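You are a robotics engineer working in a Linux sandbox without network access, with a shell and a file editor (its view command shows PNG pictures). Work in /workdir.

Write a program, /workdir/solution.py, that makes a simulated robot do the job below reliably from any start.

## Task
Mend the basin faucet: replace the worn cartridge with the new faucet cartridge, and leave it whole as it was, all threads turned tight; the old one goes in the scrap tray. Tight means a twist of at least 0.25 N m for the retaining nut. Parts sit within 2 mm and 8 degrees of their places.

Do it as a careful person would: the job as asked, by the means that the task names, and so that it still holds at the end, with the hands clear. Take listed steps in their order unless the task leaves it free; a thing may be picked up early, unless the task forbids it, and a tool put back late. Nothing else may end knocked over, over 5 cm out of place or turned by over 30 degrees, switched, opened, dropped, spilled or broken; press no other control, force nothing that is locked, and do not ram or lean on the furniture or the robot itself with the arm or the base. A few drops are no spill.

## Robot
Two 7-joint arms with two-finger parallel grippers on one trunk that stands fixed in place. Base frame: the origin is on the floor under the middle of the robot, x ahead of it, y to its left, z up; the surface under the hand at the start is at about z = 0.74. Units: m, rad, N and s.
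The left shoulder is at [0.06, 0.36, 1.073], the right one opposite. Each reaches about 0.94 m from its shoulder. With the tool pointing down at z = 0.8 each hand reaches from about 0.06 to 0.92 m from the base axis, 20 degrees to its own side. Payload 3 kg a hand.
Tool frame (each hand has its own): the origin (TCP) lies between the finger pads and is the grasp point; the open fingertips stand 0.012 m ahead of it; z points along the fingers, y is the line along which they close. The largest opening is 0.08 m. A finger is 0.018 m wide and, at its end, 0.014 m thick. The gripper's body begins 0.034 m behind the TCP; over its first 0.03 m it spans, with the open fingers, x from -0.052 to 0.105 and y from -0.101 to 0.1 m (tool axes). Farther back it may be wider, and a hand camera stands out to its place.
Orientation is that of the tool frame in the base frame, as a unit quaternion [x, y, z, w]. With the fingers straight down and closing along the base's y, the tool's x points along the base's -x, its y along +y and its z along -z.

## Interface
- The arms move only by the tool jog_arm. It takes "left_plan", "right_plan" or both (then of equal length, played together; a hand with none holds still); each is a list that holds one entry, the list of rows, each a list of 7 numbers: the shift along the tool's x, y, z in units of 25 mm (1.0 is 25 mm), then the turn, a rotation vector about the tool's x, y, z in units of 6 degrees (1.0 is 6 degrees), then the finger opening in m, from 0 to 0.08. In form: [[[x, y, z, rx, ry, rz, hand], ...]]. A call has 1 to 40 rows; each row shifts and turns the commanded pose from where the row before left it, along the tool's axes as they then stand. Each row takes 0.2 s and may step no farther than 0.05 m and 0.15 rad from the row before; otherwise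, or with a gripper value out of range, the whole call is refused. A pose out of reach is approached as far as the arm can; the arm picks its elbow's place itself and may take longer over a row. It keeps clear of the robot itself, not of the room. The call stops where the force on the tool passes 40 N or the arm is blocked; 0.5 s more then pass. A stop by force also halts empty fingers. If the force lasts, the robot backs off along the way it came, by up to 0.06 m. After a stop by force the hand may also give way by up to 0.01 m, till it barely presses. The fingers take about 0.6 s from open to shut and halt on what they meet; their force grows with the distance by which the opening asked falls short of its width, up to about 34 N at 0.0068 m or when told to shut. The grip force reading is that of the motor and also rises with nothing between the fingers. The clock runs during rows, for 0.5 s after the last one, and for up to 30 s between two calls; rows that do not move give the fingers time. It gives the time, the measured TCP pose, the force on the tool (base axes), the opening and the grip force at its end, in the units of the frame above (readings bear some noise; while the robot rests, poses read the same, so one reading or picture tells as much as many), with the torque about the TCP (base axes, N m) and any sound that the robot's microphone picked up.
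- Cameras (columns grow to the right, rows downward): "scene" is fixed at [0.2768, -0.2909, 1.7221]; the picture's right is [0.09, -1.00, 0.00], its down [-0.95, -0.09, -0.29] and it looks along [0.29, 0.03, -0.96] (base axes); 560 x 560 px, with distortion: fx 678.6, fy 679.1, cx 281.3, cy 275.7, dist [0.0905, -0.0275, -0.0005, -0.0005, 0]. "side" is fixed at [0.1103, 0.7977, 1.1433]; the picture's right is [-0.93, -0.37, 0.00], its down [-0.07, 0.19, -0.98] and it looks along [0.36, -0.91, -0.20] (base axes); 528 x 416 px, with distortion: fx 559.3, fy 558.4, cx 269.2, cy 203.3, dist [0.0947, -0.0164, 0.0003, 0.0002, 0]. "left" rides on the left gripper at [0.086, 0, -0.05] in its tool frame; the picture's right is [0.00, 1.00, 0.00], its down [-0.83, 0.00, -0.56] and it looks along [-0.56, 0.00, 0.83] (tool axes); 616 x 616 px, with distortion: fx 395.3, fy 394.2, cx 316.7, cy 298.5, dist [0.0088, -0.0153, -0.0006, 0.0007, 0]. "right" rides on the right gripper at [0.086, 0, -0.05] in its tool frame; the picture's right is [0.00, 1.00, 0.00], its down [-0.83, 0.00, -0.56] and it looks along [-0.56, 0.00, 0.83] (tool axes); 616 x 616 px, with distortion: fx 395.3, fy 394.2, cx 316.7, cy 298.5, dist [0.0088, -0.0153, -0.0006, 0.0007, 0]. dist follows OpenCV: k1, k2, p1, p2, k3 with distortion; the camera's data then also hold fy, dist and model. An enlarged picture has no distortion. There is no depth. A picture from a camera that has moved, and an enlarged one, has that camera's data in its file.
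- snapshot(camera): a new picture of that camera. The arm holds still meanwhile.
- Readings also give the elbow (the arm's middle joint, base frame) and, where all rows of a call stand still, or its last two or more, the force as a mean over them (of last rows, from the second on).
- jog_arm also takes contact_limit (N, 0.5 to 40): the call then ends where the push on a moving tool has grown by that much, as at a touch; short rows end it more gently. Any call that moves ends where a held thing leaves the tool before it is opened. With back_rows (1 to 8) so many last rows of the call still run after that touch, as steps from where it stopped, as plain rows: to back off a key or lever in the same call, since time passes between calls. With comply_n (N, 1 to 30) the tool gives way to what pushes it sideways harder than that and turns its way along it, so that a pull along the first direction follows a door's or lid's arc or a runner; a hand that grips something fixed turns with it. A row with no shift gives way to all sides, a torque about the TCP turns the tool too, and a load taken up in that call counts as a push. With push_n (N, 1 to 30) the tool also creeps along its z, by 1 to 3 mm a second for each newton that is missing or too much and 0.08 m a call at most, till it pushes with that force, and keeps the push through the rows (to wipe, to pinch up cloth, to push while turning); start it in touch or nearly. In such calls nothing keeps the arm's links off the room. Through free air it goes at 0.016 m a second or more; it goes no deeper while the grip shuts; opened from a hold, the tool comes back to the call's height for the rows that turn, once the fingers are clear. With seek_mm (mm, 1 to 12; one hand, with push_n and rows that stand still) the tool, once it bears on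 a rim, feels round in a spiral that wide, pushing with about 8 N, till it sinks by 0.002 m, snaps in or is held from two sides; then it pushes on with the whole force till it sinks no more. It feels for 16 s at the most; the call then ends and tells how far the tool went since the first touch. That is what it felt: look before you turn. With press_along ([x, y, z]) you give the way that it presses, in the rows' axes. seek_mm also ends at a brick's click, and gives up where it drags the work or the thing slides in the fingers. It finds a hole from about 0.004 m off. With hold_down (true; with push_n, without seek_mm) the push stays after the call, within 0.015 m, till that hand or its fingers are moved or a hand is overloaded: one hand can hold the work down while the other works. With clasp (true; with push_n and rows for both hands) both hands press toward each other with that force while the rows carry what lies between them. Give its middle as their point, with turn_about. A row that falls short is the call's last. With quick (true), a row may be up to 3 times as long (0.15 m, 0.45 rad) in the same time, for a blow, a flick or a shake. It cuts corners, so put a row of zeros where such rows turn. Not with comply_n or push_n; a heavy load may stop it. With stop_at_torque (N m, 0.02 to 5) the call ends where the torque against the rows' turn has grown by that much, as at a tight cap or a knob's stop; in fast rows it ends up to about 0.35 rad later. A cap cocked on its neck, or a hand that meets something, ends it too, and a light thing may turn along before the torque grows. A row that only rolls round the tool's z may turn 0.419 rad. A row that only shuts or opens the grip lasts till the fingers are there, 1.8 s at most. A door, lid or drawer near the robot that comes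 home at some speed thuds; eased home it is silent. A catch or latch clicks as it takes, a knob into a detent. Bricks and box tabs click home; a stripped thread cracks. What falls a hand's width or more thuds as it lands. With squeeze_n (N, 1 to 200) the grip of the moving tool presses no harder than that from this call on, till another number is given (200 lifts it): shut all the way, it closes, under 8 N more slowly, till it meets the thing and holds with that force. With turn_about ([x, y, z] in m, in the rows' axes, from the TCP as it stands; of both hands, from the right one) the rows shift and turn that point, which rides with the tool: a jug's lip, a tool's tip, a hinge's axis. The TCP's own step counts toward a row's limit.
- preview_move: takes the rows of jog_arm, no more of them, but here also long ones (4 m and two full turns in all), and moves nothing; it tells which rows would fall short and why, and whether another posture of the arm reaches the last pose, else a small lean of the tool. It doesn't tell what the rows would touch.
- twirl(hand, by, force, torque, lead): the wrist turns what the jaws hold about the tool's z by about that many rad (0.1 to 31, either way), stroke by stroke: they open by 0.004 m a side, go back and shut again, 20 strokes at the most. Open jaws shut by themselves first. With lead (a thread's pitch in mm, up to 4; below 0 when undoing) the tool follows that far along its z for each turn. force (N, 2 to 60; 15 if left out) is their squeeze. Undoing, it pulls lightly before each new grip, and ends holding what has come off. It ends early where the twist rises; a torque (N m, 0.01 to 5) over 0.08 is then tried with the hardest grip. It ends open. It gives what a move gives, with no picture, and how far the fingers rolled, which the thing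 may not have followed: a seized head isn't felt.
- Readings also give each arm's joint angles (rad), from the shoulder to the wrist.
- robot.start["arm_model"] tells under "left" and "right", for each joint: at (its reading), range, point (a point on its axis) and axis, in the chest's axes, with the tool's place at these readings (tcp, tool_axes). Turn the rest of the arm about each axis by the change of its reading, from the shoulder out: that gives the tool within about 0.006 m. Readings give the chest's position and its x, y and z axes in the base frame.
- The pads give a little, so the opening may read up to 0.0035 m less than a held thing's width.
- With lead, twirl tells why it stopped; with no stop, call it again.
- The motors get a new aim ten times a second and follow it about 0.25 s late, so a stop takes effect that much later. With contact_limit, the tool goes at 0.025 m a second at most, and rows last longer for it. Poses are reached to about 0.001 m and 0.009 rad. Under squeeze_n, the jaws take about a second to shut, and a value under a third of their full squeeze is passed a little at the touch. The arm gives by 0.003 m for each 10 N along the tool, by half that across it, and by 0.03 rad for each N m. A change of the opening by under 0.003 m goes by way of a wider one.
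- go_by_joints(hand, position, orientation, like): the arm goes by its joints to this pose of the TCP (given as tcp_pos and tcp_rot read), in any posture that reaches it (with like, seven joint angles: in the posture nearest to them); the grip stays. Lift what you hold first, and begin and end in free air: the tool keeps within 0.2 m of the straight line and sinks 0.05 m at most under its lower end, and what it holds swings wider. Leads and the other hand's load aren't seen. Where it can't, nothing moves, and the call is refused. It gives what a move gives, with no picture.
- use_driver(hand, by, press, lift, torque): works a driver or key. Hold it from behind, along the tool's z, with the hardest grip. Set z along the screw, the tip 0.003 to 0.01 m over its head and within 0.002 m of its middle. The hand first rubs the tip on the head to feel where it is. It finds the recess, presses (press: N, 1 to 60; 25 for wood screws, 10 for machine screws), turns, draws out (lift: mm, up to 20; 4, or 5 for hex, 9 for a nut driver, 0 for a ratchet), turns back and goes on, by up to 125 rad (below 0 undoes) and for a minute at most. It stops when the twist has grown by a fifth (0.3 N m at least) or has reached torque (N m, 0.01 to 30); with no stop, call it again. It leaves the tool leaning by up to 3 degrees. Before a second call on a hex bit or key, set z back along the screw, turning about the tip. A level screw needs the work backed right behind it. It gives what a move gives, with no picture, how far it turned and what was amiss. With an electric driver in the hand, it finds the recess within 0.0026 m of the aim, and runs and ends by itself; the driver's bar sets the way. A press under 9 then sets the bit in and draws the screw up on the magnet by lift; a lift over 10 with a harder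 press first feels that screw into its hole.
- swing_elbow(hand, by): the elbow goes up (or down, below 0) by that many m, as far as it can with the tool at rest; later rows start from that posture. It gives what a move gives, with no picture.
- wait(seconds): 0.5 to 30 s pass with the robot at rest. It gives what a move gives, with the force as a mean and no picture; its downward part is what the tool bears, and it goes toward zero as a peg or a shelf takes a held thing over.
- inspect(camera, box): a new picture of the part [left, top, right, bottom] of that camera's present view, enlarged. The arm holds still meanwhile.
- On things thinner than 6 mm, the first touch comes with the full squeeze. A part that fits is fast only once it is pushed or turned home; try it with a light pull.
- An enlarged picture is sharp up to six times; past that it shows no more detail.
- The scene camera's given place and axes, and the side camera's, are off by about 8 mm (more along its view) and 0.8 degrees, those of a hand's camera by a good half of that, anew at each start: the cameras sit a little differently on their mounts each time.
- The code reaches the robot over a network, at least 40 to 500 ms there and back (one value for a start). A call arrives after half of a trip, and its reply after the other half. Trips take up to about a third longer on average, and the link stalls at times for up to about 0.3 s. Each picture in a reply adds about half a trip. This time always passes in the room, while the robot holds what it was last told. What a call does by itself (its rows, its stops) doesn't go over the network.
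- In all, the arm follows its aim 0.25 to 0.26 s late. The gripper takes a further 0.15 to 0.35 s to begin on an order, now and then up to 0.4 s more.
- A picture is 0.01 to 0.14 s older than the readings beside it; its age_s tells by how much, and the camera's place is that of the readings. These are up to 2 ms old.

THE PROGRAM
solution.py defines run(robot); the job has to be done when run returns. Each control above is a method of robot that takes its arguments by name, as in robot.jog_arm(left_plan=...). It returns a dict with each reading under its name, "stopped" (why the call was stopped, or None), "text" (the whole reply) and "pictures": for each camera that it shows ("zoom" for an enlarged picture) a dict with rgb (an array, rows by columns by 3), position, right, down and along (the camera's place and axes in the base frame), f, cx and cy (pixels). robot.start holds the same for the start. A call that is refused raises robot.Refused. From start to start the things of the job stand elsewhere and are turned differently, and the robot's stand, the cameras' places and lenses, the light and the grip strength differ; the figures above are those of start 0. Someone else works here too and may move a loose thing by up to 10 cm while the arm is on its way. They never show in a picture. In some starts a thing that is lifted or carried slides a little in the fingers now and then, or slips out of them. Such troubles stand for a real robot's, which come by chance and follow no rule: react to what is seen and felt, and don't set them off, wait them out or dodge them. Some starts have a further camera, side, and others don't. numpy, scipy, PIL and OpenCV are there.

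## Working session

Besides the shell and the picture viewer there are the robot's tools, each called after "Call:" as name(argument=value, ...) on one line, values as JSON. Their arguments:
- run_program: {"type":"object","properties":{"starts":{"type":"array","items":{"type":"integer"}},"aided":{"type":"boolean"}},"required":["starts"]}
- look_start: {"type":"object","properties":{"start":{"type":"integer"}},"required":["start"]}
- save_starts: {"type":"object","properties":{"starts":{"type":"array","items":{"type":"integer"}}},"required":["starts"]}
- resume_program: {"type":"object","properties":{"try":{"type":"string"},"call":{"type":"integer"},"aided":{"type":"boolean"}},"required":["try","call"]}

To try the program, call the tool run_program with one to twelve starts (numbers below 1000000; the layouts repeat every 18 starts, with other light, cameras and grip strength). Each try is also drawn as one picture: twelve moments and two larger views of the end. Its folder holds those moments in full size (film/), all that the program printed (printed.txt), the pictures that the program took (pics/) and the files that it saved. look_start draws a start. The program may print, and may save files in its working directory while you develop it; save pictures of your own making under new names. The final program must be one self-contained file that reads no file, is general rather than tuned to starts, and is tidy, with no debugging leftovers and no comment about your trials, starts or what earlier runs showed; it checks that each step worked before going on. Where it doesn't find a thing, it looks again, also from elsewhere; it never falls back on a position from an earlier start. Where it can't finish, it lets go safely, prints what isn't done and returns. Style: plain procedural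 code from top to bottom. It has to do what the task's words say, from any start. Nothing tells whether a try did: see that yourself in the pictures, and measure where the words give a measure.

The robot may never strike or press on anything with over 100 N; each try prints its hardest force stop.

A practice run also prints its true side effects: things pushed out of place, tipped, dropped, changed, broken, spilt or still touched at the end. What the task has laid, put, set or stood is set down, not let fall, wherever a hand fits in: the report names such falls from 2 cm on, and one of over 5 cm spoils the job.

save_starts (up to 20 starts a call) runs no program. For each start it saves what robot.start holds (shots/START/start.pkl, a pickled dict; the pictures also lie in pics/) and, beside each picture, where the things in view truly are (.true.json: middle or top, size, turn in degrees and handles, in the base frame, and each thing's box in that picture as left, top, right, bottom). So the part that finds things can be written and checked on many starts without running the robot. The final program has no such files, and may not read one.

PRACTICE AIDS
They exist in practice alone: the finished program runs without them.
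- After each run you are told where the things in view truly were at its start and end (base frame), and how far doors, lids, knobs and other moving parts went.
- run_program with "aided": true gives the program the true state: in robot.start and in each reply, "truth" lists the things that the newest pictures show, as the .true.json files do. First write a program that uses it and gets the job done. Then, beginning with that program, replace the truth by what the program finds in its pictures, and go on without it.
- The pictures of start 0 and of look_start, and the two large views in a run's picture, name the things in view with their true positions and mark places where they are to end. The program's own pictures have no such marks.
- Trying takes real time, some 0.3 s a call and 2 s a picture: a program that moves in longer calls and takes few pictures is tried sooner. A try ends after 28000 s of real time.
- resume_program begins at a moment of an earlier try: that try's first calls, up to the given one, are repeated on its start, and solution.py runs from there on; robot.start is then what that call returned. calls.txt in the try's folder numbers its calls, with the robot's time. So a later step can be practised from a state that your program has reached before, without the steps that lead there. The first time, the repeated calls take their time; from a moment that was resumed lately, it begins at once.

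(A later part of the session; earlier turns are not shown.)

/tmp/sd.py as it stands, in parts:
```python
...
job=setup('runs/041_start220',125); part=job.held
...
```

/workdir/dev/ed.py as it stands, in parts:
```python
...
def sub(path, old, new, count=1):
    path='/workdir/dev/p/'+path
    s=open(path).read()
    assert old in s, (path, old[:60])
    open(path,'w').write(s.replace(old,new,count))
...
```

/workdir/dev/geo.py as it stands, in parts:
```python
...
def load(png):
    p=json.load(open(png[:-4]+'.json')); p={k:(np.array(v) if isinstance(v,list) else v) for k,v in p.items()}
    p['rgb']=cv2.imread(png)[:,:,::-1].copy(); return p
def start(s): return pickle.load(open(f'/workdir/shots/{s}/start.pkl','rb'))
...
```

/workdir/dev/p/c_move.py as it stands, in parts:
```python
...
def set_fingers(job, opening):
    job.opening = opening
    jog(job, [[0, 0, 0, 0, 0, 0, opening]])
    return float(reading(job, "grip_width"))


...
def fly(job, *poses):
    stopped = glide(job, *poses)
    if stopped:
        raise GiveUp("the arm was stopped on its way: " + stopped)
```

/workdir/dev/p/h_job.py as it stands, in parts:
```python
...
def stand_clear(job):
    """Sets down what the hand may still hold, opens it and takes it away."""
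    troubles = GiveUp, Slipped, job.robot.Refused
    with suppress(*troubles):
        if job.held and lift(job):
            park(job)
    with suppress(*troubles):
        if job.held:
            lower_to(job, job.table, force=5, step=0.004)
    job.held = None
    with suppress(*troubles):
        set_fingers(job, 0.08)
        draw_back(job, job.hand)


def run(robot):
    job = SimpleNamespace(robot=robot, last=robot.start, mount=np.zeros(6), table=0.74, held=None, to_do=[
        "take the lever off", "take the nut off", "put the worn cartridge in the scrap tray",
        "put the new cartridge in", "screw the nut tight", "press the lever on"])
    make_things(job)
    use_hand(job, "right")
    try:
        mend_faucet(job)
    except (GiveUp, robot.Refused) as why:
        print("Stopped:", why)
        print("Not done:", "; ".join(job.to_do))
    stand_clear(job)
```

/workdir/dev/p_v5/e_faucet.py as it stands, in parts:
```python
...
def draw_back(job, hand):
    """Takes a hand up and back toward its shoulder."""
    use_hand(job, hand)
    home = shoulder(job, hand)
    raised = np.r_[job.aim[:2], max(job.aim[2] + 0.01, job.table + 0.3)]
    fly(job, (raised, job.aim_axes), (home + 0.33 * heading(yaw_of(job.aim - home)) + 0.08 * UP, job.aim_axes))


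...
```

```bash
cd /workdir && cat dev/odd.sh dev/seg.sh dev/calls.py dev/ed.py dev/mk.sh; ls runs | tail -30; tail -15 runs/042_start224/log.txt | cut -c1-220; python dev/calls.py runs/042_start224 352 362 | cut -c1-300
```

```text
for d in "$@"; do echo "== $d $(tail -1 $d/log.txt)"; grep -E "!!|FAILED|BUMP|FORCE|False|TEXT|Trace|DROP|LANDED|way 1|choose_drag|NONE" $d/log.txt | grep -vE "heard: (pop|snap)|out of reach|measure_held False lever|TEXT \['heard: thud" | sed 's/ cartridge//; s/choose_//; s/  */ /g; s/\[ /[/g; s/^ *[0-9.]* //' | cut -c1-120; cat $d/printed.txt; done
# seg.sh run from to
awk -v a=$2 -v b=$3 '{n=substr($2,2)+0; if(n>=a&&n<=b) print}' runs/$1/log.txt | grep -vE "would fall short|ELBOW|heard: (thud|pop|snap)|Slipped" | sed 's/ cartridge//; s/choose_//; s/  */ /g; s/\[ /[/g; s/^ *[0-9.]* //; s/ truetilt / T/' | cut -c1-${4:-120}
import pickle,sys,numpy as np
from scipy.spatial.transform import Rotation
np.set_printoptions(linewidth=220,suppress=True)
C,J=pickle.load(open(sys.argv[1]+'/calls.pkl','rb')); h=J['hand']
a,b=(int(sys.argv[2]),int(sys.argv[3])) if len(sys.argv)>2 else (0,len(C))
for i,(n,kw,r,st) in enumerate(C):
    if not a<=i+1<=b: continue
    if h+'_tcp_pos' not in r: print(i+1,n,kw.get('camera')); continue
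    R=Rotation.from_quat(r[h+'_tcp_rot']).as_matrix()
    o={k:v for k,v in kw.items() if 'plan' not in k}; nrows=len(kw.get(h+'_plan',[[]])[0])
    print(i+1,'%.1f'%r['time_s'],nrows,np.array(r[h+'_tcp_pos']),'y%.1f'%np.degrees(np.arctan2(-R[1,0],-R[0,0])),'t%.0f'%np.degrees(np.arccos(min(1,-R[2,2]))),'F',np.array(r[h+'_ft_force']),'T',np.array(r[h+'_torque']),'w',r[h+'_grip_width'],'E',np.array(r[h+'_elbow']).round(2),*([np.array(r[h+'_joint angles']).round(2)] if len(sys.argv)>4 else []),o or '',(r['stopped'] or '')[:70])
import re
def sub(path, old, new, count=1):
    path='/workdir/dev/p/'+path
    s=open(path).read()
    assert old in s, (path, old[:60])
    open(path,'w').write(s.replace(old,new,count))
def cut(path, name, new=""):
    path='/workdir/dev/p/'+path
    s=open(path).read()
    m=re.search(r'^def %s\(.*?(?=^def |^# ------|\Z)'%name, s, re.S|re.M)
    assert m, name
    new=new.strip("\n")+"\n" if new else ""
    tail = "\n\n" if m.end()<len(s) and new else ""
    out=s[:m.start()]+new+tail+s[m.end():]
    open(path,'w').write(out.rstrip("\n")+"\n")
cd /workdir; cat dev/p/[a-y]_*.py "$@" dev/z_dev.py > solution.py; python3 -c "import ast;ast.parse(open('solution.py').read())"
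035_start11
035_start14
036_start200
036_start201
036_start202
036_start203
036_start204
036_start205
036_start206
036_start207
036_start208
039_start209
039_start210
039_start211
039_start212
039_start213
039_start214
039_start215
039_start216
040_start214
041_start217
041_start218
041_start219
041_start220
042_start219
042_start220
042_start221
042_start222
042_start223
042_start224
 818.0 #329 check_place False new cartridge at [ 71.6 -54.4  17.5] y105 t90 ERR [  9.  -29.4  15.5] y170.4 truetilt 40
 818.0 #329 take_loose FAILED
 822.9 #333 find new cartridge at [ 72.2 -54.5  17.5] y104 t90 ERR [  8.5 -29.4  15.5] y169.0 truetilt 40
 822.9 #334 choose_grip yaw 104 pitch -40 way 0 cost 1.52
 854.8 #336 check_place True new cartridge at [ 71.9 -53.9  17.5] y104 t90 ERR [  8.8 -29.9  15.5] y169.0 truetilt 40
 864.0 #342 check_place True new cartridge at [ 73.1 -55.8  17.5] y104 t90 ERR [  5.8 -21.9  32.5] y179.0 truetilt 86
 867.4 #344 choose_set_down [ 0.109 -0.057  0.028] yaw -64 pitch 34
 882.2 #346 measure_held True new cartridge at [108.3 -56.4  13.7] y-64 t19 ERR [-2.7  6.5  1.7] y142.1 truetilt 11 inhand [17.2  0.5 27.4]
 896.2 #354 find new cartridge at [106.5 -56.8   0. ] y154 t0 ERR [ 0.2 -0.1 -0. ] y0.1 truetilt 0
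 896.2 #356 choose_grip yaw 154 pitch -6 way 0 cost 0.85
 896.2 #356 bring DONE new cartridge
 896.2 #356 CYCLE OK new cartridge 146 s
 910.3 #359 ELBOW [0.1217, -0.4222, 1.3852]
 910.3 #359 glide BUMP : the arm was blocked (forearm on something outside); the commanded pose is now 
 910.3 #359 END
352 snapshot right
353 snapshot right
354 inspect right
355 preview_move None
356 preview_move None
357 904.9 1 [ 0.5438 -0.2945  0.9232] y-23.8 t20 F [-0.7 -0.2  0.8] T [0.   0.   0.01] w 0.08 E [ 0.2  -0.26  1.35]  
358 906.7 0 [ 0.5438 -0.2946  0.9233] y-23.8 t20 F [0.1 0.  0.4] T [-0.01 -0.01  0.02] w 0.08 E [ 0.19 -0.24  1.34] {'hand': 'right', 'position': [0.5438, -0.2945, 0.9232], 'like': [1.1986659971529572, 0.4672624734728916, -1.1773454781254107, 2.1545193440116046, 0.6051048469015524, 1.222614947649816
359 910.3 14 [ 0.51   -0.2963  1.0638] y-23.8 t20 F [ 0.4 -0.7  0.1] T [ 0.06  0.01 -0.02] w 0.08 E [ 0.12 -0.42  1.39]  stopped in row 10 (right hand): the arm was blocked (forearm on someth
```

```bash
cd /workdir && tail -8 runs/039_start211/log.txt | cut -c1-220; ls runs/039_start211 runs/042_start224; cat runs/042_start224/printed.txt
```

```text
 767.6 #303 bring DONE new cartridge
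 771.4 #307 find nut at [55.2 40.9  0. ] y-143 t0 ERR [ -1.4   1.4 -13.1] y-176.6 truetilt 35
 771.4 #307 !! choose_grip GiveUp("the fingers can't get at the nut")
 771.4 #307 !! take_loose GiveUp("the fingers can't get at the nut")
 771.4 #307 !! bring GiveUp("the fingers can't get at the nut")
 810.4 #310 ELBOW [0.1164, -0.4252, 1.3877]
 810.4 #310 glide BUMP : the arm was blocked (forearm on something outside); the commanded pose is now 
 810.4 #310 END
runs/039_start211:
calls.pkl
calls.txt
film
film.png
log.txt
pics
printed.txt
solution.py

runs/042_start224:
calls.pkl
calls.txt
film
film.png
log.txt
pics
printed.txt
solution.py
```

View /workdir/runs/042_start224/film.png

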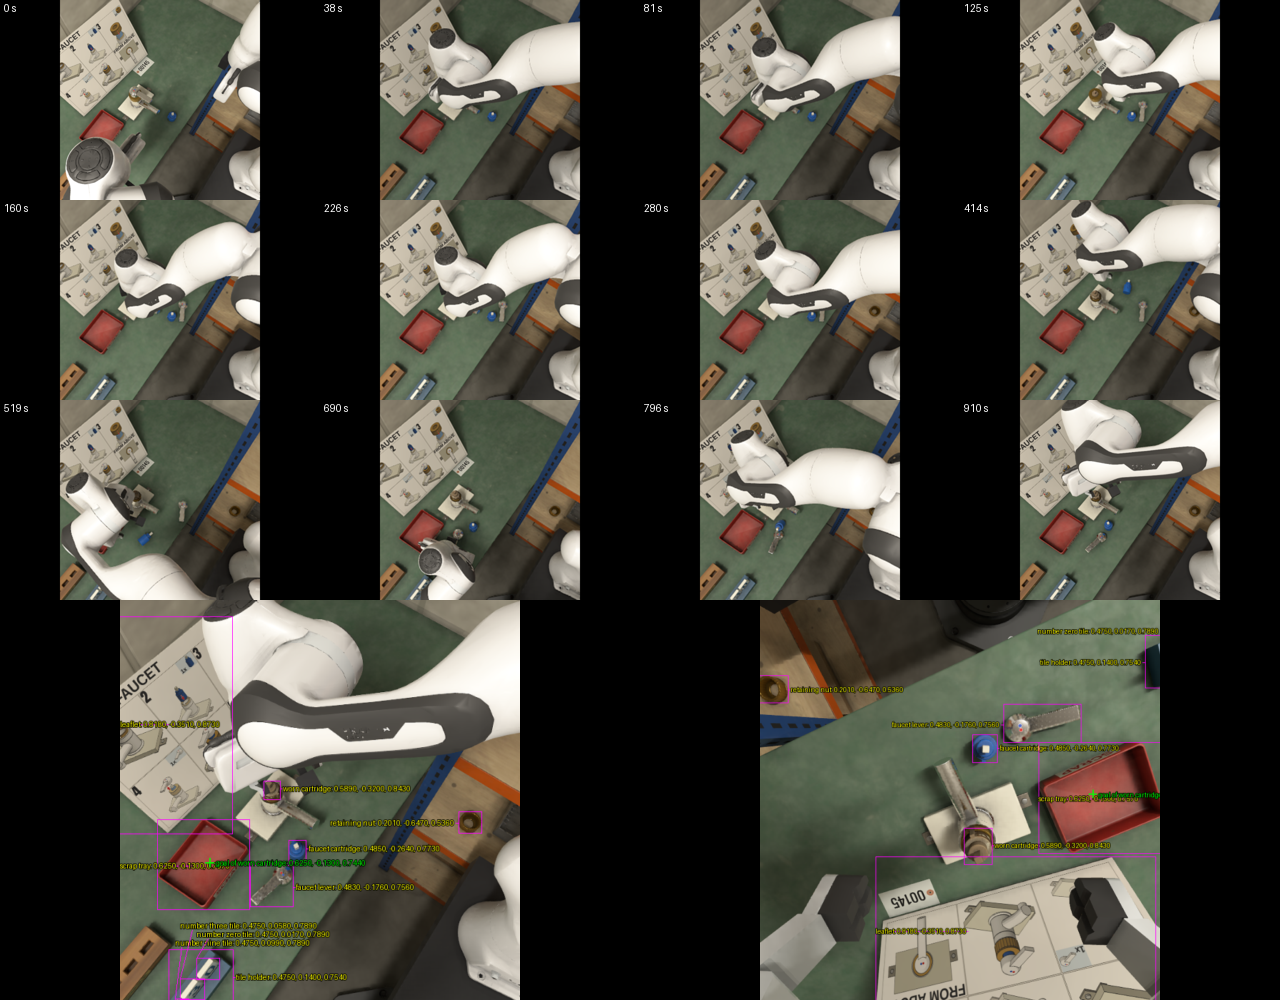

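```bash
cd /workdir && python dev/calls.py runs/042_start224 350 362 j | cut -c1-260; python dev/calls.py runs/039_start211 305 312 j | cut -c1-260; python - <<'E'
import pickle,numpy as np
s=pickle.load(open('shots/0/start.pkl','rb'))
m=s['arm_model']['right']
for k,v in m.items(): print(k,np.round(v,3).tolist())
E
```

```text
350 891.7 0 [ 0.4691 -0.2397  0.8128] y-63.6 t34 F [-0.1  0.1 -0.4] T [-0.02  0.03 -0.02] w 0.0559 E [ 0.07 -0.08  1.25] [ 1.82  0.86 -1.11  2.6   0.56  0.36  1.37] {'hand': 'right', 'position': [0.46941728872247873, -0.23981992952862632, 0.8125878476109082], 
351 896.2 18 [ 0.5439 -0.2944  0.9231] y-23.8 t20 F [-0.2  0.  -0.5] T [-0.01  0.04  0.  ] w 0.08 E [ 0.2  -0.26  1.35] [ 1.08  0.38 -1.04  2.16  0.51  1.18  0.14]  
352 snapshot right
353 snapshot right
354 inspect right
355 preview_move None
356 preview_move None
357 904.9 1 [ 0.5438 -0.2945  0.9232] y-23.8 t20 F [-0.7 -0.2  0.8] T [0.   0.   0.01] w 0.08 E [ 0.2  -0.26  1.35] [ 1.08  0.38 -1.04  2.16  0.51  1.18  0.14]  
358 906.7 0 [ 0.5438 -0.2946  0.9233] y-23.8 t20 F [0.1 0.  0.4] T [-0.01 -0.01  0.02] w 0.08 E [ 0.19 -0.24  1.34] [ 1.15  0.43 -1.12  2.16  0.56  1.2   0.1 ] {'hand': 'right', 'position': [0.5438, -0.2945, 0.9232], 'like': [1.1986659971529572, 0.467262473472
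359 910.3 14 [ 0.51   -0.2963  1.0638] y-23.8 t20 F [ 0.4 -0.7  0.1] T [ 0.06  0.01 -0.02] w 0.08 E [ 0.12 -0.42  1.39] [ 1.31 -0.24 -1.17  2.15 -0.04  1.38  0.62]  stopped in row 10 (right hand): the arm was blocked (forearm on someth
305 snapshot right
306 snapshot right
307 inspect right
308 804.9 1 [ 0.5859 -0.3236  0.9236] y36.1 t20 F [ 0.2 -0.3 -0.4] T [-0.03  0.02 -0.02] w 0.0801 E [ 0.22 -0.25  1.34] [ 0.95  0.44 -0.88  2.04  0.17  1.12 -0.66]  
309 806.6 0 [ 0.586  -0.3239  0.9235] y36.1 t20 F [ 0.2 -1.2  0.3] T [ 0.01 -0.04  0.02] w 0.0801 E [ 0.21 -0.22  1.32] [ 1.08  0.53 -1.03  2.04  0.29  1.14 -0.75] {'hand': 'right', 'position': [0.5859, -0.3236, 0.9236], 'like': [1.1328712327876047, 0.56240823
310 810.4 15 [ 0.5081 -0.3259  1.0835] y36.1 t20 F [ 0.1  1.  -0.8] T [ 0.01  0.   -0.05] w 0.0801 E [ 0.12 -0.43  1.39] [ 1.31 -0.27 -1.08  2.13 -0.37  1.49 -0.25]  stopped in row 11 (right hand): the arm was blocked (forearm on someth
at [-0.283, -0.335, -0.001, 2.443, -0.0, 1.034, -0.283]
range [[-2.862, 2.862], [-1.728, 1.728], [-2.862, 2.862], [0.105, 3.037], [-2.862, 2.862], [-0.576, 3.124], [-3.648, 2.077]]
point [[0.06, -0.36, 0.0], [0.06, -0.36, 0.0], [-0.04, -0.331, 0.298], [0.035, -0.353, 0.326], [0.392, -0.457, 0.2], [0.392, -0.457, 0.2], [0.477, -0.482, 0.093]]
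axis [[0.0, 0.0, 1.0], [0.279, 0.96, 0.0], [-0.316, 0.092, 0.944], [0.28, 0.96, 0.0], [0.825, -0.24, -0.511], [0.28, 0.96, -0.0], [-0.0, 0.0, -1.0]]Traceback (most recent call last):
  File "<stdin>", line 4, in <module>
    return _wrapfunc(a, 'round', decimals=decimals, out=out)
    return _wrapit(obj, method, *args, **kwds)
    result = getattr(arr, method)(*args, **kwds)
numpy._core._exceptions._UFuncOutputCastingError: Cannot cast ufunc 'multiply' output from dtype('float64') to dtype('bool') with casting rule 'same_kind'
```

```bash
cd /workdir && cp -r dev/p dev/p_v6 && python - <<'E'
exec(open('dev/ed.py').read())
sub('h_job.py','''        set_fingers(job, 0.08)
        draw_back(job, job.hand)
''','''        set_fingers(job, 0.08)
        fly(job, (np.r_[job.aim[:2], max(job.aim[2], job.table + 0.28)], job.aim_axes))
''')
sub('h_job.py','''    except (GiveUp, robot.Refused) as why:
        print("Stopped:", why)''','''    except (GiveUp, Slipped, robot.Refused) as why:
        print("Stopped:", repr(why))''')
E
sh dev/mk.sh; grep -n "job.held = \|job.held, " dev/p/*.py
```

```text
dev/p/d_map.py:73:        if item.position is not None and all(item is not other for other in (job.held, *without)):
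dev/p/d_map.py:139:        points = np.vstack([points, part_points(job.held, *job.in_hand)])
dev/p/f_find.py:391:    part, (position, axes), pose = job.held, tool_pose(job), held_pose(job)
dev/p/g_handle.py:177:    job.held, job.in_hand = part, (axes.T @ (part.position - position), axes.T @ part.axes)
dev/p/g_handle.py:256:    room = clearance(job, height_map(job, 0), part_points(job.held, *job.in_hand), job.aim, job.aim_axes)
dev/p/g_handle.py:277:    part, job.held = job.held, None
dev/p/g_handle.py:334:    part, options = job.held, []
dev/p/g_handle.py:363:                            for points in (hand_points(release_opening(job)), part_points(job.held, *job.in_hand))]
dev/p/h_job.py:9:    job.held, job.opening = None, 0
dev/p/h_job.py:120:            job.held = None
dev/p/h_job.py:183:    job.held = None
```

Call:
run_program(starts=[225,226,227,228,229,230,231,232,233,234,235,236], aided=true)

```text
start 225: the program ran to its end; ended at 569 s after 244 calls; force stops 0; side effects: none; picture: runs/043_start225/film.png
truly, at the start (base frame, m): faucet cartridge middle [0.43, -0.19, 0.773], turned -34.0 degrees; retaining nut middle [0.54, -0.32, 0.839], turned -90.0 degrees; faucet lever middle [0.509, -0.32, 0.88], turned -90.0 degrees; worn cartridge middle [0.538, -0.32, 0.843], turned -90.0 degrees; scrap tray top [0.575, -0.13, 0.744], turned -87.0 degrees; number zero tile middle [0.425, 0.017, 0.789], turned -90.0 degrees; number three tile middle [0.425, 0.058, 0.789], turned -90.0 degrees; number nine tile middle [0.425, 0.099, 0.789], turned -90.0 degrees; number one tile middle [0.425, 0.14, 0.789], turned -90.0 degrees; scrap tray middle [0.575, -0.13, 0.757], turned -87.0 degrees; number six tile middle [0.425, 0.181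, 0.789], turned -90.0 degrees; oak number board middle [0.55, 0.14, 0.757], turned -90.0 degrees; tile holder middle [0.425, 0.14, 0.754], turned -90.0 degrees; number zero tile middle [0.425, 0.222, 0.789], turned -90.0 degrees; number eight tile middle [0.425, 0.263, 0.789], turned -90.0 degrees; leaflet middle [0.764, -0.386, 0.873], turned -87.0 degrees
truly, at the end (base frame, m): faucet cartridge middle [0.538, -0.32, 0.843], turned -90.0 degrees; retaining nut middle [0.54, -0.32, 0.839], turned -84.0 degrees; faucet lever middle [0.509, -0.32, 0.88], turned -90.0 degrees; worn cartridge middle [0.574, -0.131, 0.777], turned -92.0 degrees; scrap tray top [0.575, -0.13, 0.744], turned -87.0 degrees; leaflet middle [0.764, -0.386, 0.873], turned -87.0 degrees; scrap tray middle [0.575, -0.13, 0.757], turned -87.0 degrees; number one tile middle [0.425, 0.14, 0.789], turned -90.0 degrees; number nine tile middle [0.425, 0.099, 0.789], turned -90.0 degrees; number six tile middle [0.425, 0.181, 0.789], turned -90.0 degrees; number three tile middle [0.425, 0.058, 0.789], turned -90.0 degrees; number zero tile middle [0.425, 0.222, 0.789], turned -90.0 degrees; number zero tile middle [0.425, 0.017, 0.789], turned -90.0 degrees; number eight tile middle [0.425, 0.263, 0.789], turned -90.0 degrees; tile holder middle [0.425, 0.14, 0.754], turned -90.0 degrees

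start 226: the program ran to its end; ended at 848 s after 301 calls; force stops 3, the hardest at 40 N; side effects: tap lever on the floor; picture: runs/043_start226/film.png
truly, at the start (base frame, m): faucet cartridge middle [0.383, -0.191, 0.773], turned 162.0 degrees; retaining nut middle [0.54, -0.32, 0.839], turned -90.0 degrees; faucet lever middle [0.509, -0.32, 0.88], turned -90.0 degrees; worn cartridge middle [0.538, -0.32, 0.843], turned -90.0 degrees; scrap tray top [0.534, -0.123, 0.744], turned 48.0 degrees; number zero tile middle [0.425, 0.017, 0.789], turned -90.0 degrees; number three tile middle [0.425, 0.058, 0.789], turned -90.0 degrees; number nine tile middle [0.425, 0.099, 0.789], turned -90.0 degrees; number one tile middle [0.425, 0.14, 0.789], turned -90.0 degrees; number six tile middle [0.425, 0.181, 0.789], turned -90.0 degrees; oak number board middle [0.55, 0.14, 0.757], turned -90.0 degrees; tile holder middle [0.425, 0.14, 0.754], turned -90.0 degrees; number zero tile middle [0.425, 0.222, 0.789], turned -90.0 degrees; scrap tray middle [0.534, -0.123, 0.757], turned 48.0 degrees; measuring jug middle [0.12, -0.773, 1.02], turned 180.0 degrees; number eight tile middle [0.425, 0.263, 0.789], turned -90.0 degrees
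truly, at the end (base frame, m): faucet cartridge middle [0.383, -0.191, 0.773], turned 162.0 degrees; retaining nut middle [0.54, -0.32, 0.839], turned -90.0 degrees; faucet lever middle [0.391, -0.754, 0.012], turned 177.0 degrees; worn cartridge middle [0.538, -0.32, 0.843], turned -90.0 degrees; scrap tray top [0.534, -0.123, 0.744], turned 48.0 degrees; number zero tile middle [0.425, 0.018, 0.789], turned -90.0 degrees; number three tile middle [0.425, 0.058, 0.789], turned -90.0 degrees; number nine tile middle [0.425, 0.099, 0.789], turned -90.0 degrees; number one tile middle [0.425, 0.14, 0.789], turned -90.0 degrees; number six tile middle [0.425, 0.181, 0.789], turned -90.0 degrees; tile holder middle [0.425, 0.14, 0.754], turned -90.0 degrees; oak number board middle [0.55, 0.14, 0.757], turned -90.0 degrees; number zero tile middle [0.425, 0.222, 0.789], turned -90.0 degrees; scrap tray middle [0.534, -0.123, 0.757], turned 48.0 degrees; number eight tile middle [0.425, 0.263, 0.789], turned -90.0 degrees
Stopped: GiveUp('the lever could not be brought to its place')
Not done: take the lever off; take the nut off; put the worn cartridge in the scrap tray; put the new cartridge in; screw the nut tight; press the lever on

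start 227: the program ran to its end; ended at 518 s after 243 calls; force stops 0; side effects: none; picture: runs/043_start227/film.png
truly, at the start (base frame, m): faucet cartridge middle [0.496, -0.187, 0.773], turned -179.0 degrees; retaining nut middle [0.64, -0.32, 0.839], turned -90.0 degrees; faucet lever middle [0.609, -0.32, 0.88], turned -90.0 degrees; worn cartridge middle [0.638, -0.32, 0.843], turned -90.0 degrees; scrap tray top [0.675, -0.13, 0.744], turned -87.0 degrees; number zero tile middle [0.525, 0.017, 0.789], turned -90.0 degrees; number three tile middle [0.525, 0.058, 0.789], turned -90.0 degrees; number nine tile middle [0.525, 0.099, 0.789], turned -90.0 degrees; number one tile middle [0.525, 0.14, 0.789], turned -90.0 degrees; number six tile middle [0.525, 0.181, 0.789], turned -90.0 degrees; measuring jug middle [0.22, -0.773, 1.02], turned 180.0 degrees; tile holder middle [0.525, 0.14, 0.754], turned -90.0 degrees; number zero tile middle [0.525, 0.222, 0.789], turned -90.0 degrees; scrap tray middle [0.675, -0.13, 0.757], turned -87.0 degrees; oak number board middle [0.65, 0.14, 0.757], turned -90.0 degrees
truly, at the end (base frame, m): faucet cartridge middle [0.638, -0.32, 0.843], turned -90.0 degrees; retaining nut middle [0.64, -0.32, 0.839], turned -96.0 degrees; faucet lever middle [0.609, -0.32, 0.88], turned -90.0 degrees; worn cartridge middle [0.673, -0.131, 0.777], turned -86.0 degrees; scrap tray top [0.675, -0.13, 0.744], turned -87.0 degrees; leaflet middle [0.88, -0.367, 0.873], turned -94.0 degrees; scrap tray middle [0.675, -0.13, 0.757], turned -87.0 degrees; number one tile middle [0.525, 0.14, 0.789], turned -90.0 degrees; number six tile middle [0.525, 0.181, 0.789], turned -90.0 degrees; number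 zero tile middle [0.525, 0.017, 0.789], turned -90.0 degrees; number nine tile middle [0.525, 0.099, 0.789], turned -90.0 degrees; number zero tile middle [0.525, 0.222, 0.789], turned -90.0 degrees; number three tile middle [0.525, 0.058, 0.789], turned -90.0 degrees; number eight tile middle [0.525, 0.263, 0.789], turned -90.0 degrees

start 228: the program ran to its end; ended at 615 s after 273 calls; force stops 0; side effects: none; picture: runs/043_start228/film.png
truly, at the start (base frame, m): faucet cartridge middle [0.424, -0.241, 0.773], turned -109.0 degrees; retaining nut middle [0.54, -0.32, 0.839], turned -90.0 degrees; faucet lever middle [0.509, -0.32, 0.88], turned -90.0 degrees; worn cartridge middle [0.538, -0.32, 0.843], turned -90.0 degrees; scrap tray top [0.477, -0.097, 0.744], turned 10.0 degrees; number zero tile middle [0.425, 0.017, 0.789], turned -90.0 degrees; number three tile middle [0.425, 0.058, 0.789], turned -90.0 degrees; number nine tile middle [0.425, 0.099, 0.789], turned -90.0 degrees; oak number board middle [0.55, 0.14, 0.757], turned -90.0 degrees; scrap tray middle [0.477, -0.097, 0.757], turned 10.0 degrees; number one tile middle [0.425, 0.14, 0.789], turned -90.0 degrees; number six tile middle [0.425, 0.181, 0.789], turned -90.0 degrees; tile holder middle [0.425, 0.14, 0.754], turned -90.0 degrees; number zero tile middle [0.425, 0.222, 0.789], turned -90.0 degrees; leaflet middle [0.764, -0.368, 0.873], turned -88.0 degrees
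truly, at the end (base frame, m): faucet cartridge middle [0.538, -0.321, 0.843], turned -90.0 degrees; retaining nut middle [0.54, -0.32, 0.839], turned -74.0 degrees; faucet lever middle [0.509, -0.32, 0.88], turned -90.0 degrees; worn cartridge middle [0.476, -0.098, 0.777], turned -94.0 degrees; scrap tray top [0.477, -0.097, 0.744], turned 10.0 degrees; leaflet middle [0.764, -0.368, 0.873], turned -88.0 degrees; scrap tray middle [0.477, -0.097, 0.757], turned 10.0 degrees; number six tile middle [0.425, 0.181, 0.789], turned -90.0 degrees; number one tile middle [0.425, 0.14, 0.789], turned -90.0 degrees; number zero tile middle [0.425, 0.222, 0.789], turned -90.0 degrees; number nine tile middle [0.425, 0.099, 0.789], turned -90.0 degrees; number three tile middle [0.425, 0.058, 0.789], turned -90.0 degrees; number zero tile middle [0.425, 0.017, 0.789], turned -90.0 degrees; tile holder middle [0.425, 0.14, 0.754], turned -90.0 degrees

start 229: the program ran to its end; ended at 563 s after 249 calls; force stops 0; side effects: none; picture: runs/043_start229/film.png
truly, at the start (base frame, m): faucet cartridge middle [0.402, -0.034, 0.773], turned -76.0 degrees; retaining nut middle [0.59, -0.32, 0.839], turned -90.0 degrees; faucet lever middle [0.559, -0.32, 0.88], turned -90.0 degrees; worn cartridge middle [0.588, -0.32, 0.843], turned -90.0 degrees; scrap tray top [0.553, -0.141, 0.744], turned -97.0 degrees; number zero tile middle [0.475, 0.017, 0.789], turned -90.0 degrees; number three tile middle [0.475, 0.058, 0.789], turned -90.0 degrees; number nine tile middle [0.475, 0.099, 0.789], turned -90.0 degrees; number one tile middle [0.475, 0.14, 0.789], turned -90.0 degrees; scrap tray middle [0.553, -0.141, 0.757], turned -97.0 degrees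; oak number board middle [0.6, 0.14, 0.757], turned -90.0 degrees; number six tile middle [0.475, 0.181, 0.789], turned -90.0 degrees; tile holder middle [0.475, 0.14, 0.754], turned -90.0 degrees; leaflet middle [0.781, -0.242, 0.873], turned -102.0 degrees; number zero tile middle [0.475, 0.222, 0.789], turned -90.0 degrees; number eight tile middle [0.475, 0.263, 0.789], turned -90.0 degrees
truly, at the end (base frame, m): faucet cartridge middle [0.588, -0.32, 0.843], turned -90.0 degrees; retaining nut middle [0.59, -0.32, 0.839], turned -92.0 degrees; faucet lever middle [0.559, -0.32, 0.88], turned -90.0 degrees; worn cartridge middle [0.552, -0.142, 0.777], turned -95.0 degrees; scrap tray top [0.553, -0.141, 0.744], turned -97.0 degrees; leaflet middle [0.781, -0.242, 0.873], turned -102.0 degrees; scrap tray middle [0.553, -0.141, 0.757], turned -97.0 degrees; number six tile middle [0.475, 0.181, 0.789], turned -90.0 degrees; number one tile middle [0.475, 0.14, 0.789], turned -90.0 degrees; number zero tile middle [0.475, 0.222, 0.789], turned -90.0 degrees; number nine tile middle [0.475, 0.099, 0.789], turned -90.0 degrees; number eight tile middle [0.475, 0.263, 0.789], turned -90.0 degrees; number three tile middle [0.475, 0.058, 0.789], turned -90.0 degrees; number zero tile middle [0.475, 0.017, 0.789], turned -90.0 degrees; tile holder middle [0.475, 0.14, 0.754], turned -90.0 degrees

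start 230: the program ran to its end; ended at 601 s after 285 calls; force stops 0; side effects: none; picture: runs/043_start230/film.png
truly, at the start (base frame, m): faucet cartridge middle [0.434, -0.18, 0.773], turned -111.0 degrees; retaining nut middle [0.54, -0.32, 0.839], turned -90.0 degrees; faucet lever middle [0.509, -0.32, 0.88], turned -90.0 degrees; worn cartridge middle [0.538, -0.32, 0.843], turned -90.0 degrees; scrap tray top [0.575, -0.13, 0.744], turned -87.0 degrees; number zero tile middle [0.425, 0.017, 0.789], turned -90.0 degrees; number three tile middle [0.425, 0.058, 0.789], turned -90.0 degrees; number nine tile middle [0.425, 0.099, 0.789], turned -90.0 degrees; scrap tray middle [0.575, -0.13, 0.757], turned -87.0 degrees; number one tile middle [0.425, 0.14, 0.789], turned -90.0 degrees; tile holder middle [0.425, 0.14, 0.754], turned -90.0 degrees; oak number board middle [0.55, 0.14, 0.757], turned -90.0 degrees
truly, at the end (base frame, m): faucet cartridge middle [0.538, -0.32, 0.843], turned -90.0 degrees; retaining nut middle [0.54, -0.32, 0.839], turned -77.0 degrees; faucet lever middle [0.509, -0.32, 0.88], turned -90.0 degrees; worn cartridge middle [0.573, -0.13, 0.777], turned -93.0 degrees; scrap tray top [0.575, -0.13, 0.744], turned -87.0 degrees; leaflet middle [0.769, -0.346, 0.873], turned -88.0 degrees; scrap tray middle [0.575, -0.13, 0.757], turned -87.0 degrees; number one tile middle [0.425, 0.14, 0.789], turned -90.0 degrees; number nine tile middle [0.425, 0.099, 0.789], turned -90.0 degrees; number three tile middle [0.425, 0.058, 0.789], turned -90.0 degrees; number zero tile middle [0.425, 0.017, 0.789], turned -90.0 degrees; tile holder middle [0.425, 0.14, 0.754], turned -90.0 degrees

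start 231: the program ran to its end; ended at 501 s after 245 calls; force stops 0; side effects: none; picture: runs/043_start231/film.png
truly, at the start (base frame, m): faucet cartridge middle [0.542, -0.157, 0.773], turned -107.0 degrees; retaining nut middle [0.64, -0.32, 0.839], turned -90.0 degrees; faucet lever middle [0.609, -0.32, 0.88], turned -90.0 degrees; worn cartridge middle [0.638, -0.32, 0.843], turned -90.0 degrees; scrap tray top [0.675, -0.13, 0.744], turned -87.0 degrees; number zero tile middle [0.525, 0.017, 0.789], turned -90.0 degrees; number three tile middle [0.525, 0.058, 0.789], turned -90.0 degrees; number nine tile middle [0.525, 0.099, 0.789], turned -90.0 degrees; number one tile middle [0.525, 0.14, 0.789], turned -90.0 degrees; number six tile middle [0.525, 0.181, 0.789], turned -90.0 degrees; tile holder middle [0.525, 0.14, 0.754], turned -90.0 degrees; number zero tile middle [0.525, 0.222, 0.789], turned -90.0 degrees; oak number board middle [0.65, 0.14, 0.757], turned -90.0 degrees; number eight tile middle [0.525, 0.263, 0.789], turned -90.0 degrees; scrap tray middle [0.675, -0.13, 0.757], turned -87.0 degrees
truly, at the end (base frame, m): faucet cartridge middle [0.638, -0.32, 0.843], turned -90.0 degrees; retaining nut middle [0.64, -0.32, 0.839], turned -88.0 degrees; faucet lever middle [0.609, -0.32, 0.88], turned -90.0 degrees; worn cartridge middle [0.673, -0.13, 0.777], turned -94.0 degrees; scrap tray top [0.675, -0.13, 0.744], turned -87.0 degrees; leaflet middle [0.858, -0.193, 0.873], turned -90.0 degrees; scrap tray middle [0.675, -0.13, 0.757], turned -87.0 degrees; number one tile middle [0.525, 0.14, 0.789], turned -90.0 degrees; number six tile middle [0.525, 0.181, 0.789], turned -90.0 degrees; number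 nine tile middle [0.525, 0.099, 0.789], turned -90.0 degrees; number zero tile middle [0.525, 0.017, 0.789], turned -90.0 degrees; number zero tile middle [0.525, 0.222, 0.789], turned -90.0 degrees; number three tile middle [0.525, 0.058, 0.789], turned -90.0 degrees; number eight tile middle [0.525, 0.263, 0.789], turned -90.0 degrees

start 232: the program ran to its end; ended at 525 s after 255 calls; force stops 0; side effects: none; picture: runs/043_start232/film.png
truly, at the start (base frame, m): faucet cartridge middle [0.468, -0.193, 0.773], turned 168.0 degrees; retaining nut middle [0.64, -0.32, 0.839], turned -90.0 degrees; faucet lever middle [0.609, -0.32, 0.88], turned -90.0 degrees; worn cartridge middle [0.638, -0.32, 0.843], turned -90.0 degrees; scrap tray top [0.623, -0.132, 0.744], turned -89.0 degrees; number zero tile middle [0.525, 0.017, 0.789], turned -90.0 degrees; number three tile middle [0.525, 0.058, 0.789], turned -90.0 degrees; number nine tile middle [0.525, 0.099, 0.789], turned -90.0 degrees; scrap tray middle [0.623, -0.132, 0.757], turned -89.0 degrees; number one tile middle [0.525, 0.14, 0.789], turned -90.0 degrees; number six tile middle [0.525, 0.181, 0.789], turned -90.0 degrees; oak number board middle [0.65, 0.14, 0.757], turned -90.0 degrees; tile holder middle [0.525, 0.14, 0.754], turned -90.0 degrees
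truly, at the end (base frame, m): faucet cartridge middle [0.639, -0.32, 0.843], turned -90.0 degrees; retaining nut middle [0.64, -0.32, 0.839], turned -74.0 degrees; faucet lever middle [0.609, -0.32, 0.88], turned -90.0 degrees; worn cartridge middle [0.62, -0.131, 0.777], turned -86.0 degrees; scrap tray top [0.623, -0.132, 0.744], turned -89.0 degrees; leaflet middle [0.818, -0.422, 0.873], turned -91.0 degrees; scrap tray middle [0.623, -0.132, 0.757], turned -89.0 degrees; number six tile middle [0.525, 0.181, 0.789], turned -90.0 degrees; number one tile middle [0.525, 0.14, 0.789], turned -90.0 degrees; number nine tile middle [0.525, 0.099, 0.789], turned -90.0 degrees; number zero tile middle [0.525, 0.017, 0.789], turned -90.0 degrees; number three tile middle [0.525, 0.058, 0.789], turned -90.0 degrees; tile holder middle [0.525, 0.14, 0.754], turned -90.0 degrees

start 233: the program ran to its end; ended at 625 s after 257 calls; force stops 1, the hardest at 40 N; side effects: none; picture: runs/043_start233/film.png
truly, at the start (base frame, m): faucet cartridge middle [0.471, -0.378, 0.773], turned 175.0 degrees; retaining nut middle [0.54, -0.32, 0.839], turned -90.0 degrees; faucet lever middle [0.509, -0.32, 0.88], turned -90.0 degrees; worn cartridge middle [0.538, -0.32, 0.843], turned -90.0 degrees; scrap tray top [0.575, -0.13, 0.744], turned -87.0 degrees; number zero tile middle [0.425, 0.017, 0.789], turned -90.0 degrees; number three tile middle [0.425, 0.058, 0.789], turned -90.0 degrees; number nine tile middle [0.425, 0.099, 0.789], turned -90.0 degrees; number one tile middle [0.425, 0.14, 0.789], turned -90.0 degrees; number six tile middle [0.425, 0.181, 0.789], turned -90.0 degrees; tile holder middle [0.425, 0.14, 0.754],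 turned -90.0 degrees; scrap tray middle [0.575, -0.13, 0.757], turned -87.0 degrees; number zero tile middle [0.425, 0.222, 0.789], turned -90.0 degrees; oak number board middle [0.55, 0.14, 0.757], turned -90.0 degrees; number eight tile middle [0.425, 0.263, 0.789], turned -90.0 degrees
truly, at the end (base frame, m): faucet cartridge middle [0.538, -0.32, 0.843], turned -90.0 degrees; retaining nut middle [0.54, -0.32, 0.839], turned -64.0 degrees; faucet lever middle [0.509, -0.32, 0.88], turned -90.0 degrees; worn cartridge middle [0.575, -0.13, 0.777], turned -93.0 degrees; scrap tray top [0.575, -0.13, 0.744], turned -87.0 degrees; leaflet middle [0.775, -0.224, 0.873], turned -93.0 degrees; scrap tray middle [0.575, -0.13, 0.757], turned -87.0 degrees; number nine tile middle [0.425, 0.099, 0.789], turned -90.0 degrees; number one tile middle [0.425, 0.14, 0.789], turned -90.0 degrees; number three tile middle [0.425, 0.058, 0.789], turned -90.0 degrees; number six tile middle [0.425, 0.181, 0.789], turned -90.0 degrees; number zero tile middle [0.425, 0.017, 0.789], turned -90.0 degrees; number zero tile middle [0.425, 0.222, 0.789], turned -90.0 degrees; number eight tile middle [0.425, 0.263, 0.789], turned -90.0 degrees; tile holder middle [0.425, 0.14, 0.754], turned -90.0 degrees

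start 234: the program ran to its end; ended at 542 s after 256 calls; force stops 0; side effects: none; picture: runs/043_start234/film.png
truly, at the start (base frame, m): faucet cartridge middle [0.546, -0.277, 0.773], turned -152.0 degrees; retaining nut middle [0.64, -0.32, 0.839], turned -90.0 degrees; faucet lever middle [0.609, -0.32, 0.88], turned -90.0 degrees; worn cartridge middle [0.638, -0.32, 0.843], turned -90.0 degrees; scrap tray top [0.554, -0.123, 0.744], turned -123.0 degrees; number zero tile middle [0.525, 0.017, 0.789], turned -90.0 degrees; number three tile middle [0.525, 0.058, 0.789], turned -90.0 degrees; number nine tile middle [0.525, 0.099, 0.789], turned -90.0 degrees; number one tile middle [0.525, 0.14, 0.789], turned -90.0 degrees; number six tile middle [0.525, 0.181, 0.789], turned -90.0 degrees; measuring jug middle [0.22, -0.773, 1.02], turned 180.0 degrees; tile holder middle [0.525, 0.14, 0.754], turned -90.0 degrees; oak number board middle [0.65, 0.14, 0.757], turned -90.0 degrees; number zero tile middle [0.525, 0.222, 0.789], turned -90.0 degrees; scrap tray middle [0.554, -0.123, 0.757], turned -123.0 degrees; number eight tile middle [0.525, 0.263, 0.789], turned -90.0 degrees
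truly, at the end (base frame, m): faucet cartridge middle [0.638, -0.32, 0.843], turned -91.0 degrees; retaining nut middle [0.64, -0.32, 0.839], turned -92.0 degrees; faucet lever middle [0.609, -0.32, 0.88], turned -90.0 degrees; worn cartridge middle [0.552, -0.122, 0.777], turned -94.0 degrees; scrap tray top [0.554, -0.123, 0.744], turned -123.0 degrees; leaflet middle [0.834, -0.388, 0.873], turned -95.0 degrees; scrap tray middle [0.554, -0.123, 0.757], turned -123.0 degrees; number six tile middle [0.525, 0.181, 0.789], turned -90.0 degrees; number one tile middle [0.525, 0.14, 0.789], turned -90.0 degrees; number zero tile middle [0.525, 0.222, 0.789], turned -90.0 degrees; number nine tile middle [0.525, 0.099, 0.789], turned -90.0 degrees; number eight tile middle [0.525, 0.263, 0.789], turned -90.0 degrees; number zero tile middle [0.525, 0.017, 0.789], turned -90.0 degrees; number three tile middle [0.525, 0.058, 0.789], turned -90.0 degrees; tile holder middle [0.525, 0.14, 0.754], turned -90.0 degrees

start 235: the program ran to its end; ended at 569 s after 260 calls; force stops 0; side effects: none; picture: runs/043_start235/film.png
truly, at the start (base frame, m): faucet cartridge middle [0.685, 0.191, 0.773], turned 175.0 degrees; retaining nut middle [0.75, 0.297, 0.839], turned -45.0 degrees; faucet lever middle [0.728, 0.275, 0.88], turned -45.0 degrees; worn cartridge middle [0.748, 0.296, 0.843], turned -45.0 degrees; scrap tray top [0.64, 0.456, 0.744], turned -42.0 degrees; number zero tile middle [0.43, 0.454, 0.789], turned -45.0 degrees; number three tile middle [0.401, 0.483, 0.789], turned -45.0 degrees; number nine tile middle [0.372, 0.512, 0.789], turned -45.0 degrees; number one tile middle [0.343, 0.541, 0.789], turned -45.0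 degrees; number six tile middle [0.314, 0.57, 0.789], turned -45.0 degrees; tile holder middle [0.343, 0.541, 0.754], turned -45.0 degrees; number zero tile middle [0.285, 0.599, 0.789], turned -45.0 degrees; measuring jug middle [0.773, -0.32, 1.02], turned -135.0 degrees; number eight tile middle [0.256, 0.628, 0.789], turned -45.0 degrees; oak number board middle [0.431, 0.629, 0.757], turned -45.0 degrees; scrap tray middle [0.64, 0.456, 0.757], turned -42.0 degrees
truly, at the end (base frame, m): faucet cartridge middle [0.748, 0.295, 0.843], turned -44.0 degrees; retaining nut middle [0.75, 0.297, 0.839], turned -53.0 degrees; faucet lever middle [0.728, 0.275, 0.88], turned -45.0 degrees; worn cartridge middle [0.639, 0.455, 0.777], turned -42.0 degrees; scrap tray top [0.64, 0.456, 0.744], turned -42.0 degrees; leaflet middle [0.931, 0.456, 0.873], turned -44.0 degrees; scrap tray middle [0.64, 0.456, 0.757], turned -42.0 degrees; number zero tile middle [0.43, 0.454, 0.789], turned -45.0 degrees; spares tub lid middle [0.582, -0.511, 1.054], turned -135.0 degrees

start 236: the program ran to its end; ended at 582 s after 243 calls; force stops 0; side effects: none; picture: runs/043_start236/film.png
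truly, at the start (base frame, m): faucet cartridge middle [0.463, -0.182, 0.773], turned -138.0 degrees; retaining nut middle [0.64, -0.32, 0.839], turned -90.0 degrees; faucet lever middle [0.609, -0.32, 0.88], turned -90.0 degrees; worn cartridge middle [0.638, -0.32, 0.843], turned -90.0 degrees; scrap tray top [0.675, -0.13, 0.744], turned -87.0 degrees; number zero tile middle [0.525, 0.017, 0.789], turned -90.0 degrees; number three tile middle [0.525, 0.058, 0.789], turned -90.0 degrees; number nine tile middle [0.525, 0.099, 0.789], turned -90.0 degrees; number one tile middle [0.525, 0.14, 0.789], turned -90.0 degrees; number six tile middle [0.525, 0.181, 0.789], turned -90.0 degrees; tile holder middle [0.525, 0.14, 0.754], turned -90.0 degrees; number zero tile middle [0.525, 0.222, 0.789], turned -90.0 degrees; oak number board middle [0.65, 0.14, 0.757], turned -90.0 degrees; number eight tile middle [0.525, 0.263, 0.789], turned -90.0 degrees; scrap tray middle [0.675, -0.13, 0.757], turned -87.0 degrees; measuring jug middle [0.22, -0.773, 1.02], turned 180.0 degrees
truly, at the end (base frame, m): faucet cartridge middle [0.639, -0.32, 0.843], turned -90.0 degrees; retaining nut middle [0.64, -0.32, 0.839], turned -89.0 degrees; faucet lever middle [0.609, -0.32, 0.88], turned -90.0 degrees; worn cartridge middle [0.673, -0.131, 0.777], turned -94.0 degrees; scrap tray top [0.675, -0.13, 0.744], turned -87.0 degrees; leaflet middle [0.876, -0.365, 0.873], turned -92.0 degrees; scrap tray middle [0.675, -0.13, 0.757], turned -87.0 degrees; number six tile middle [0.525, 0.181, 0.789], turned -90.0 degrees; number one tile middle [0.525, 0.14, 0.789], turned -90.0 degrees; number zero tile middle [0.525, 0.222, 0.789], turned -90.0 degrees; number nine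 tile middle [0.525, 0.099, 0.789], turned -90.0 degrees; number zero tile middle [0.525, 0.017, 0.789], turned -90.0 degrees; number eight tile middle [0.525, 0.263, 0.789], turned -90.0 degrees; number three tile middle [0.525, 0.058, 0.789], turned -90.0 degrees; tile holder middle [0.525, 0.14, 0.754], turned -90.0 degrees
```

```bash
cd /workdir && sh dev/odd.sh runs/043_start2{25,27,28,29,30,31,32,33,34,35,36} | cut -c1-150; sh dev/seg.sh 043_start226 0 140 140
```

```text
== runs/043_start225  568.6 #244 END
== runs/043_start227  518.3 #243 END
== runs/043_start228  614.4 #273 END
#59 check_place False lever at [73.5 86.3 0.7] y67 t8 ERR [72.9 -23.8 0.5] y15.6 truetilt 0
#59 take_loose FAILED
== runs/043_start229  562.9 #249 END
== runs/043_start230  600.7 #285 END
#235 lower_into_place False
== runs/043_start231  500.7 #245 END
== runs/043_start232  525.4 #255 END
#132 check_place False new at [172.7 -125.6 0. ] y-102 t0 ERR [13.7 -55.1 -0.2] y-1.8 truetilt 0
#132 take_loose FAILED
== runs/043_start233  624.5 #257 END
#45 FORCE stopped in row 1 (right hand): the force on the tool passed its limit at 40 N (t
#134 check_place False new at [68.2 60.5 0. ] y-95 t0 ERR [4.3 85.9 -0.3] y-1.2 truetilt 0
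#134 take_loose FAILED
== runs/043_start234  541.5 #256 END
== runs/043_start235  569.3 #260 END
#128 grip NONE
#129 drag at [0.122 0.036 0.078] yaw -9 pitch 0 way [0.06 -0. 0. ]
#133 take_loose FAILED
== runs/043_start236  582.1 #243 END
#19 measure_faucet [0.5399 -0.3198 0.8886] -0.22
#27 find scrap tray at [5.1 -197.4 0. ] y-132 t0 ERR [1.6 0.6 0.4] y-0.3 T0
#31 find new at [158.1 -127.1 0. ] y-108 t0 ERR [-0.2 0.4 -0.1] y-0.3 T0
#39 set_down [0.072 0.088 0.012] yaw 66 pitch 0
#44 measure_held True lever at [71.6 87.3 22.4] y67 t0 ERR [0.9 0.7 0. ] y-0.5 T0 inhand [-0.9 0.2 6.7]
#61 find lever at [123.5 -331.9 25.7] y-120 t176 ERR [28.3 797.5 769.3] y-27.4 T175
#65 grip yaw -60 pitch -17 way 0 cost 3.48
#67 check_place True lever at [123.5 -331.9 25.7] y-120 t176 ERR [28.3 797.5 769.3] y-27.4 T175
#70 take_loose FAILED
#74 find lever at [123. -331.6 25.7] y-104 t176 ERR [28.9 797.3 769.3] y-11.6 T175
#76 grip yaw 45 pitch 17 way 0 cost 3.48
#78 check_place True lever at [123. -331.6 25.7] y-104 t176 ERR [28.9 797.3 769.3] y-11.6 T175
#81 take_loose FAILED
#85 find lever at [123.9 -331.6 25.7] y-120 t176 ERR [28. 797.2 769.3] y-27.5 T175
#87 grip yaw 90 pitch 23 way 0 cost 3.50
#89 check_place True lever at [123.9 -331.6 25.7] y-120 t176 ERR [28. 797.2 769.3] y-27.5 T175
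#92 take_loose FAILED
#96 find lever at [124. -331.6 25.7] y-121 t176 ERR [27.9 797.3 769.3] y-28.1 T175
#98 grip yaw -91 pitch -23 way 0 cost 3.51
#99 drag at [0.126 -0.324 0.037] yaw 51 pitch 0 way [0.042 0.043 0. ]
#100 FORCE stopped in row 14 (right hand): the force on the tool passed its limit at 40 N (
#100 glide BUMP : the force on the tool passed its limit at 40 N (the readings are from after th
#106 take_loose FAILED
#110 find lever at [123.5 -331.7 25.7] y-121 t176 ERR [28.4 797.3 769.3] y-28.6 T175
#115 grip yaw -62 pitch -17 way 0 cost 3.48
#117 check_place True lever at [123.5 -331.7 25.7] y-121 t176 ERR [28.4 797.3 769.3] y-28.6 T175
#120 take_loose FAILED
#124 find lever at [123.3 -331.6 25.7] y-107 t176 ERR [28.5 797.3 769.3] y-14.2 T175
#126 grip yaw 43 pitch 17 way 0 cost 3.48
#128 check_place True lever at [123.3 -331.6 25.7] y-107 t176 ERR [28.5 797.3 769.3] y-14.2 T175
#131 take_loose FAILED
#135 find lever at [123.8 -330.9 25.7] y-107 t176 ERR [28.1 796.6 769.3] y-14.6 T175
#137 grip yaw 102 pitch 23 way 0 cost 3.51
#139 check_place True lever at [123.8 -330.9 25.7] y-107 t176 ERR [28.1 796.6 769.3] y-14.6 T175
```

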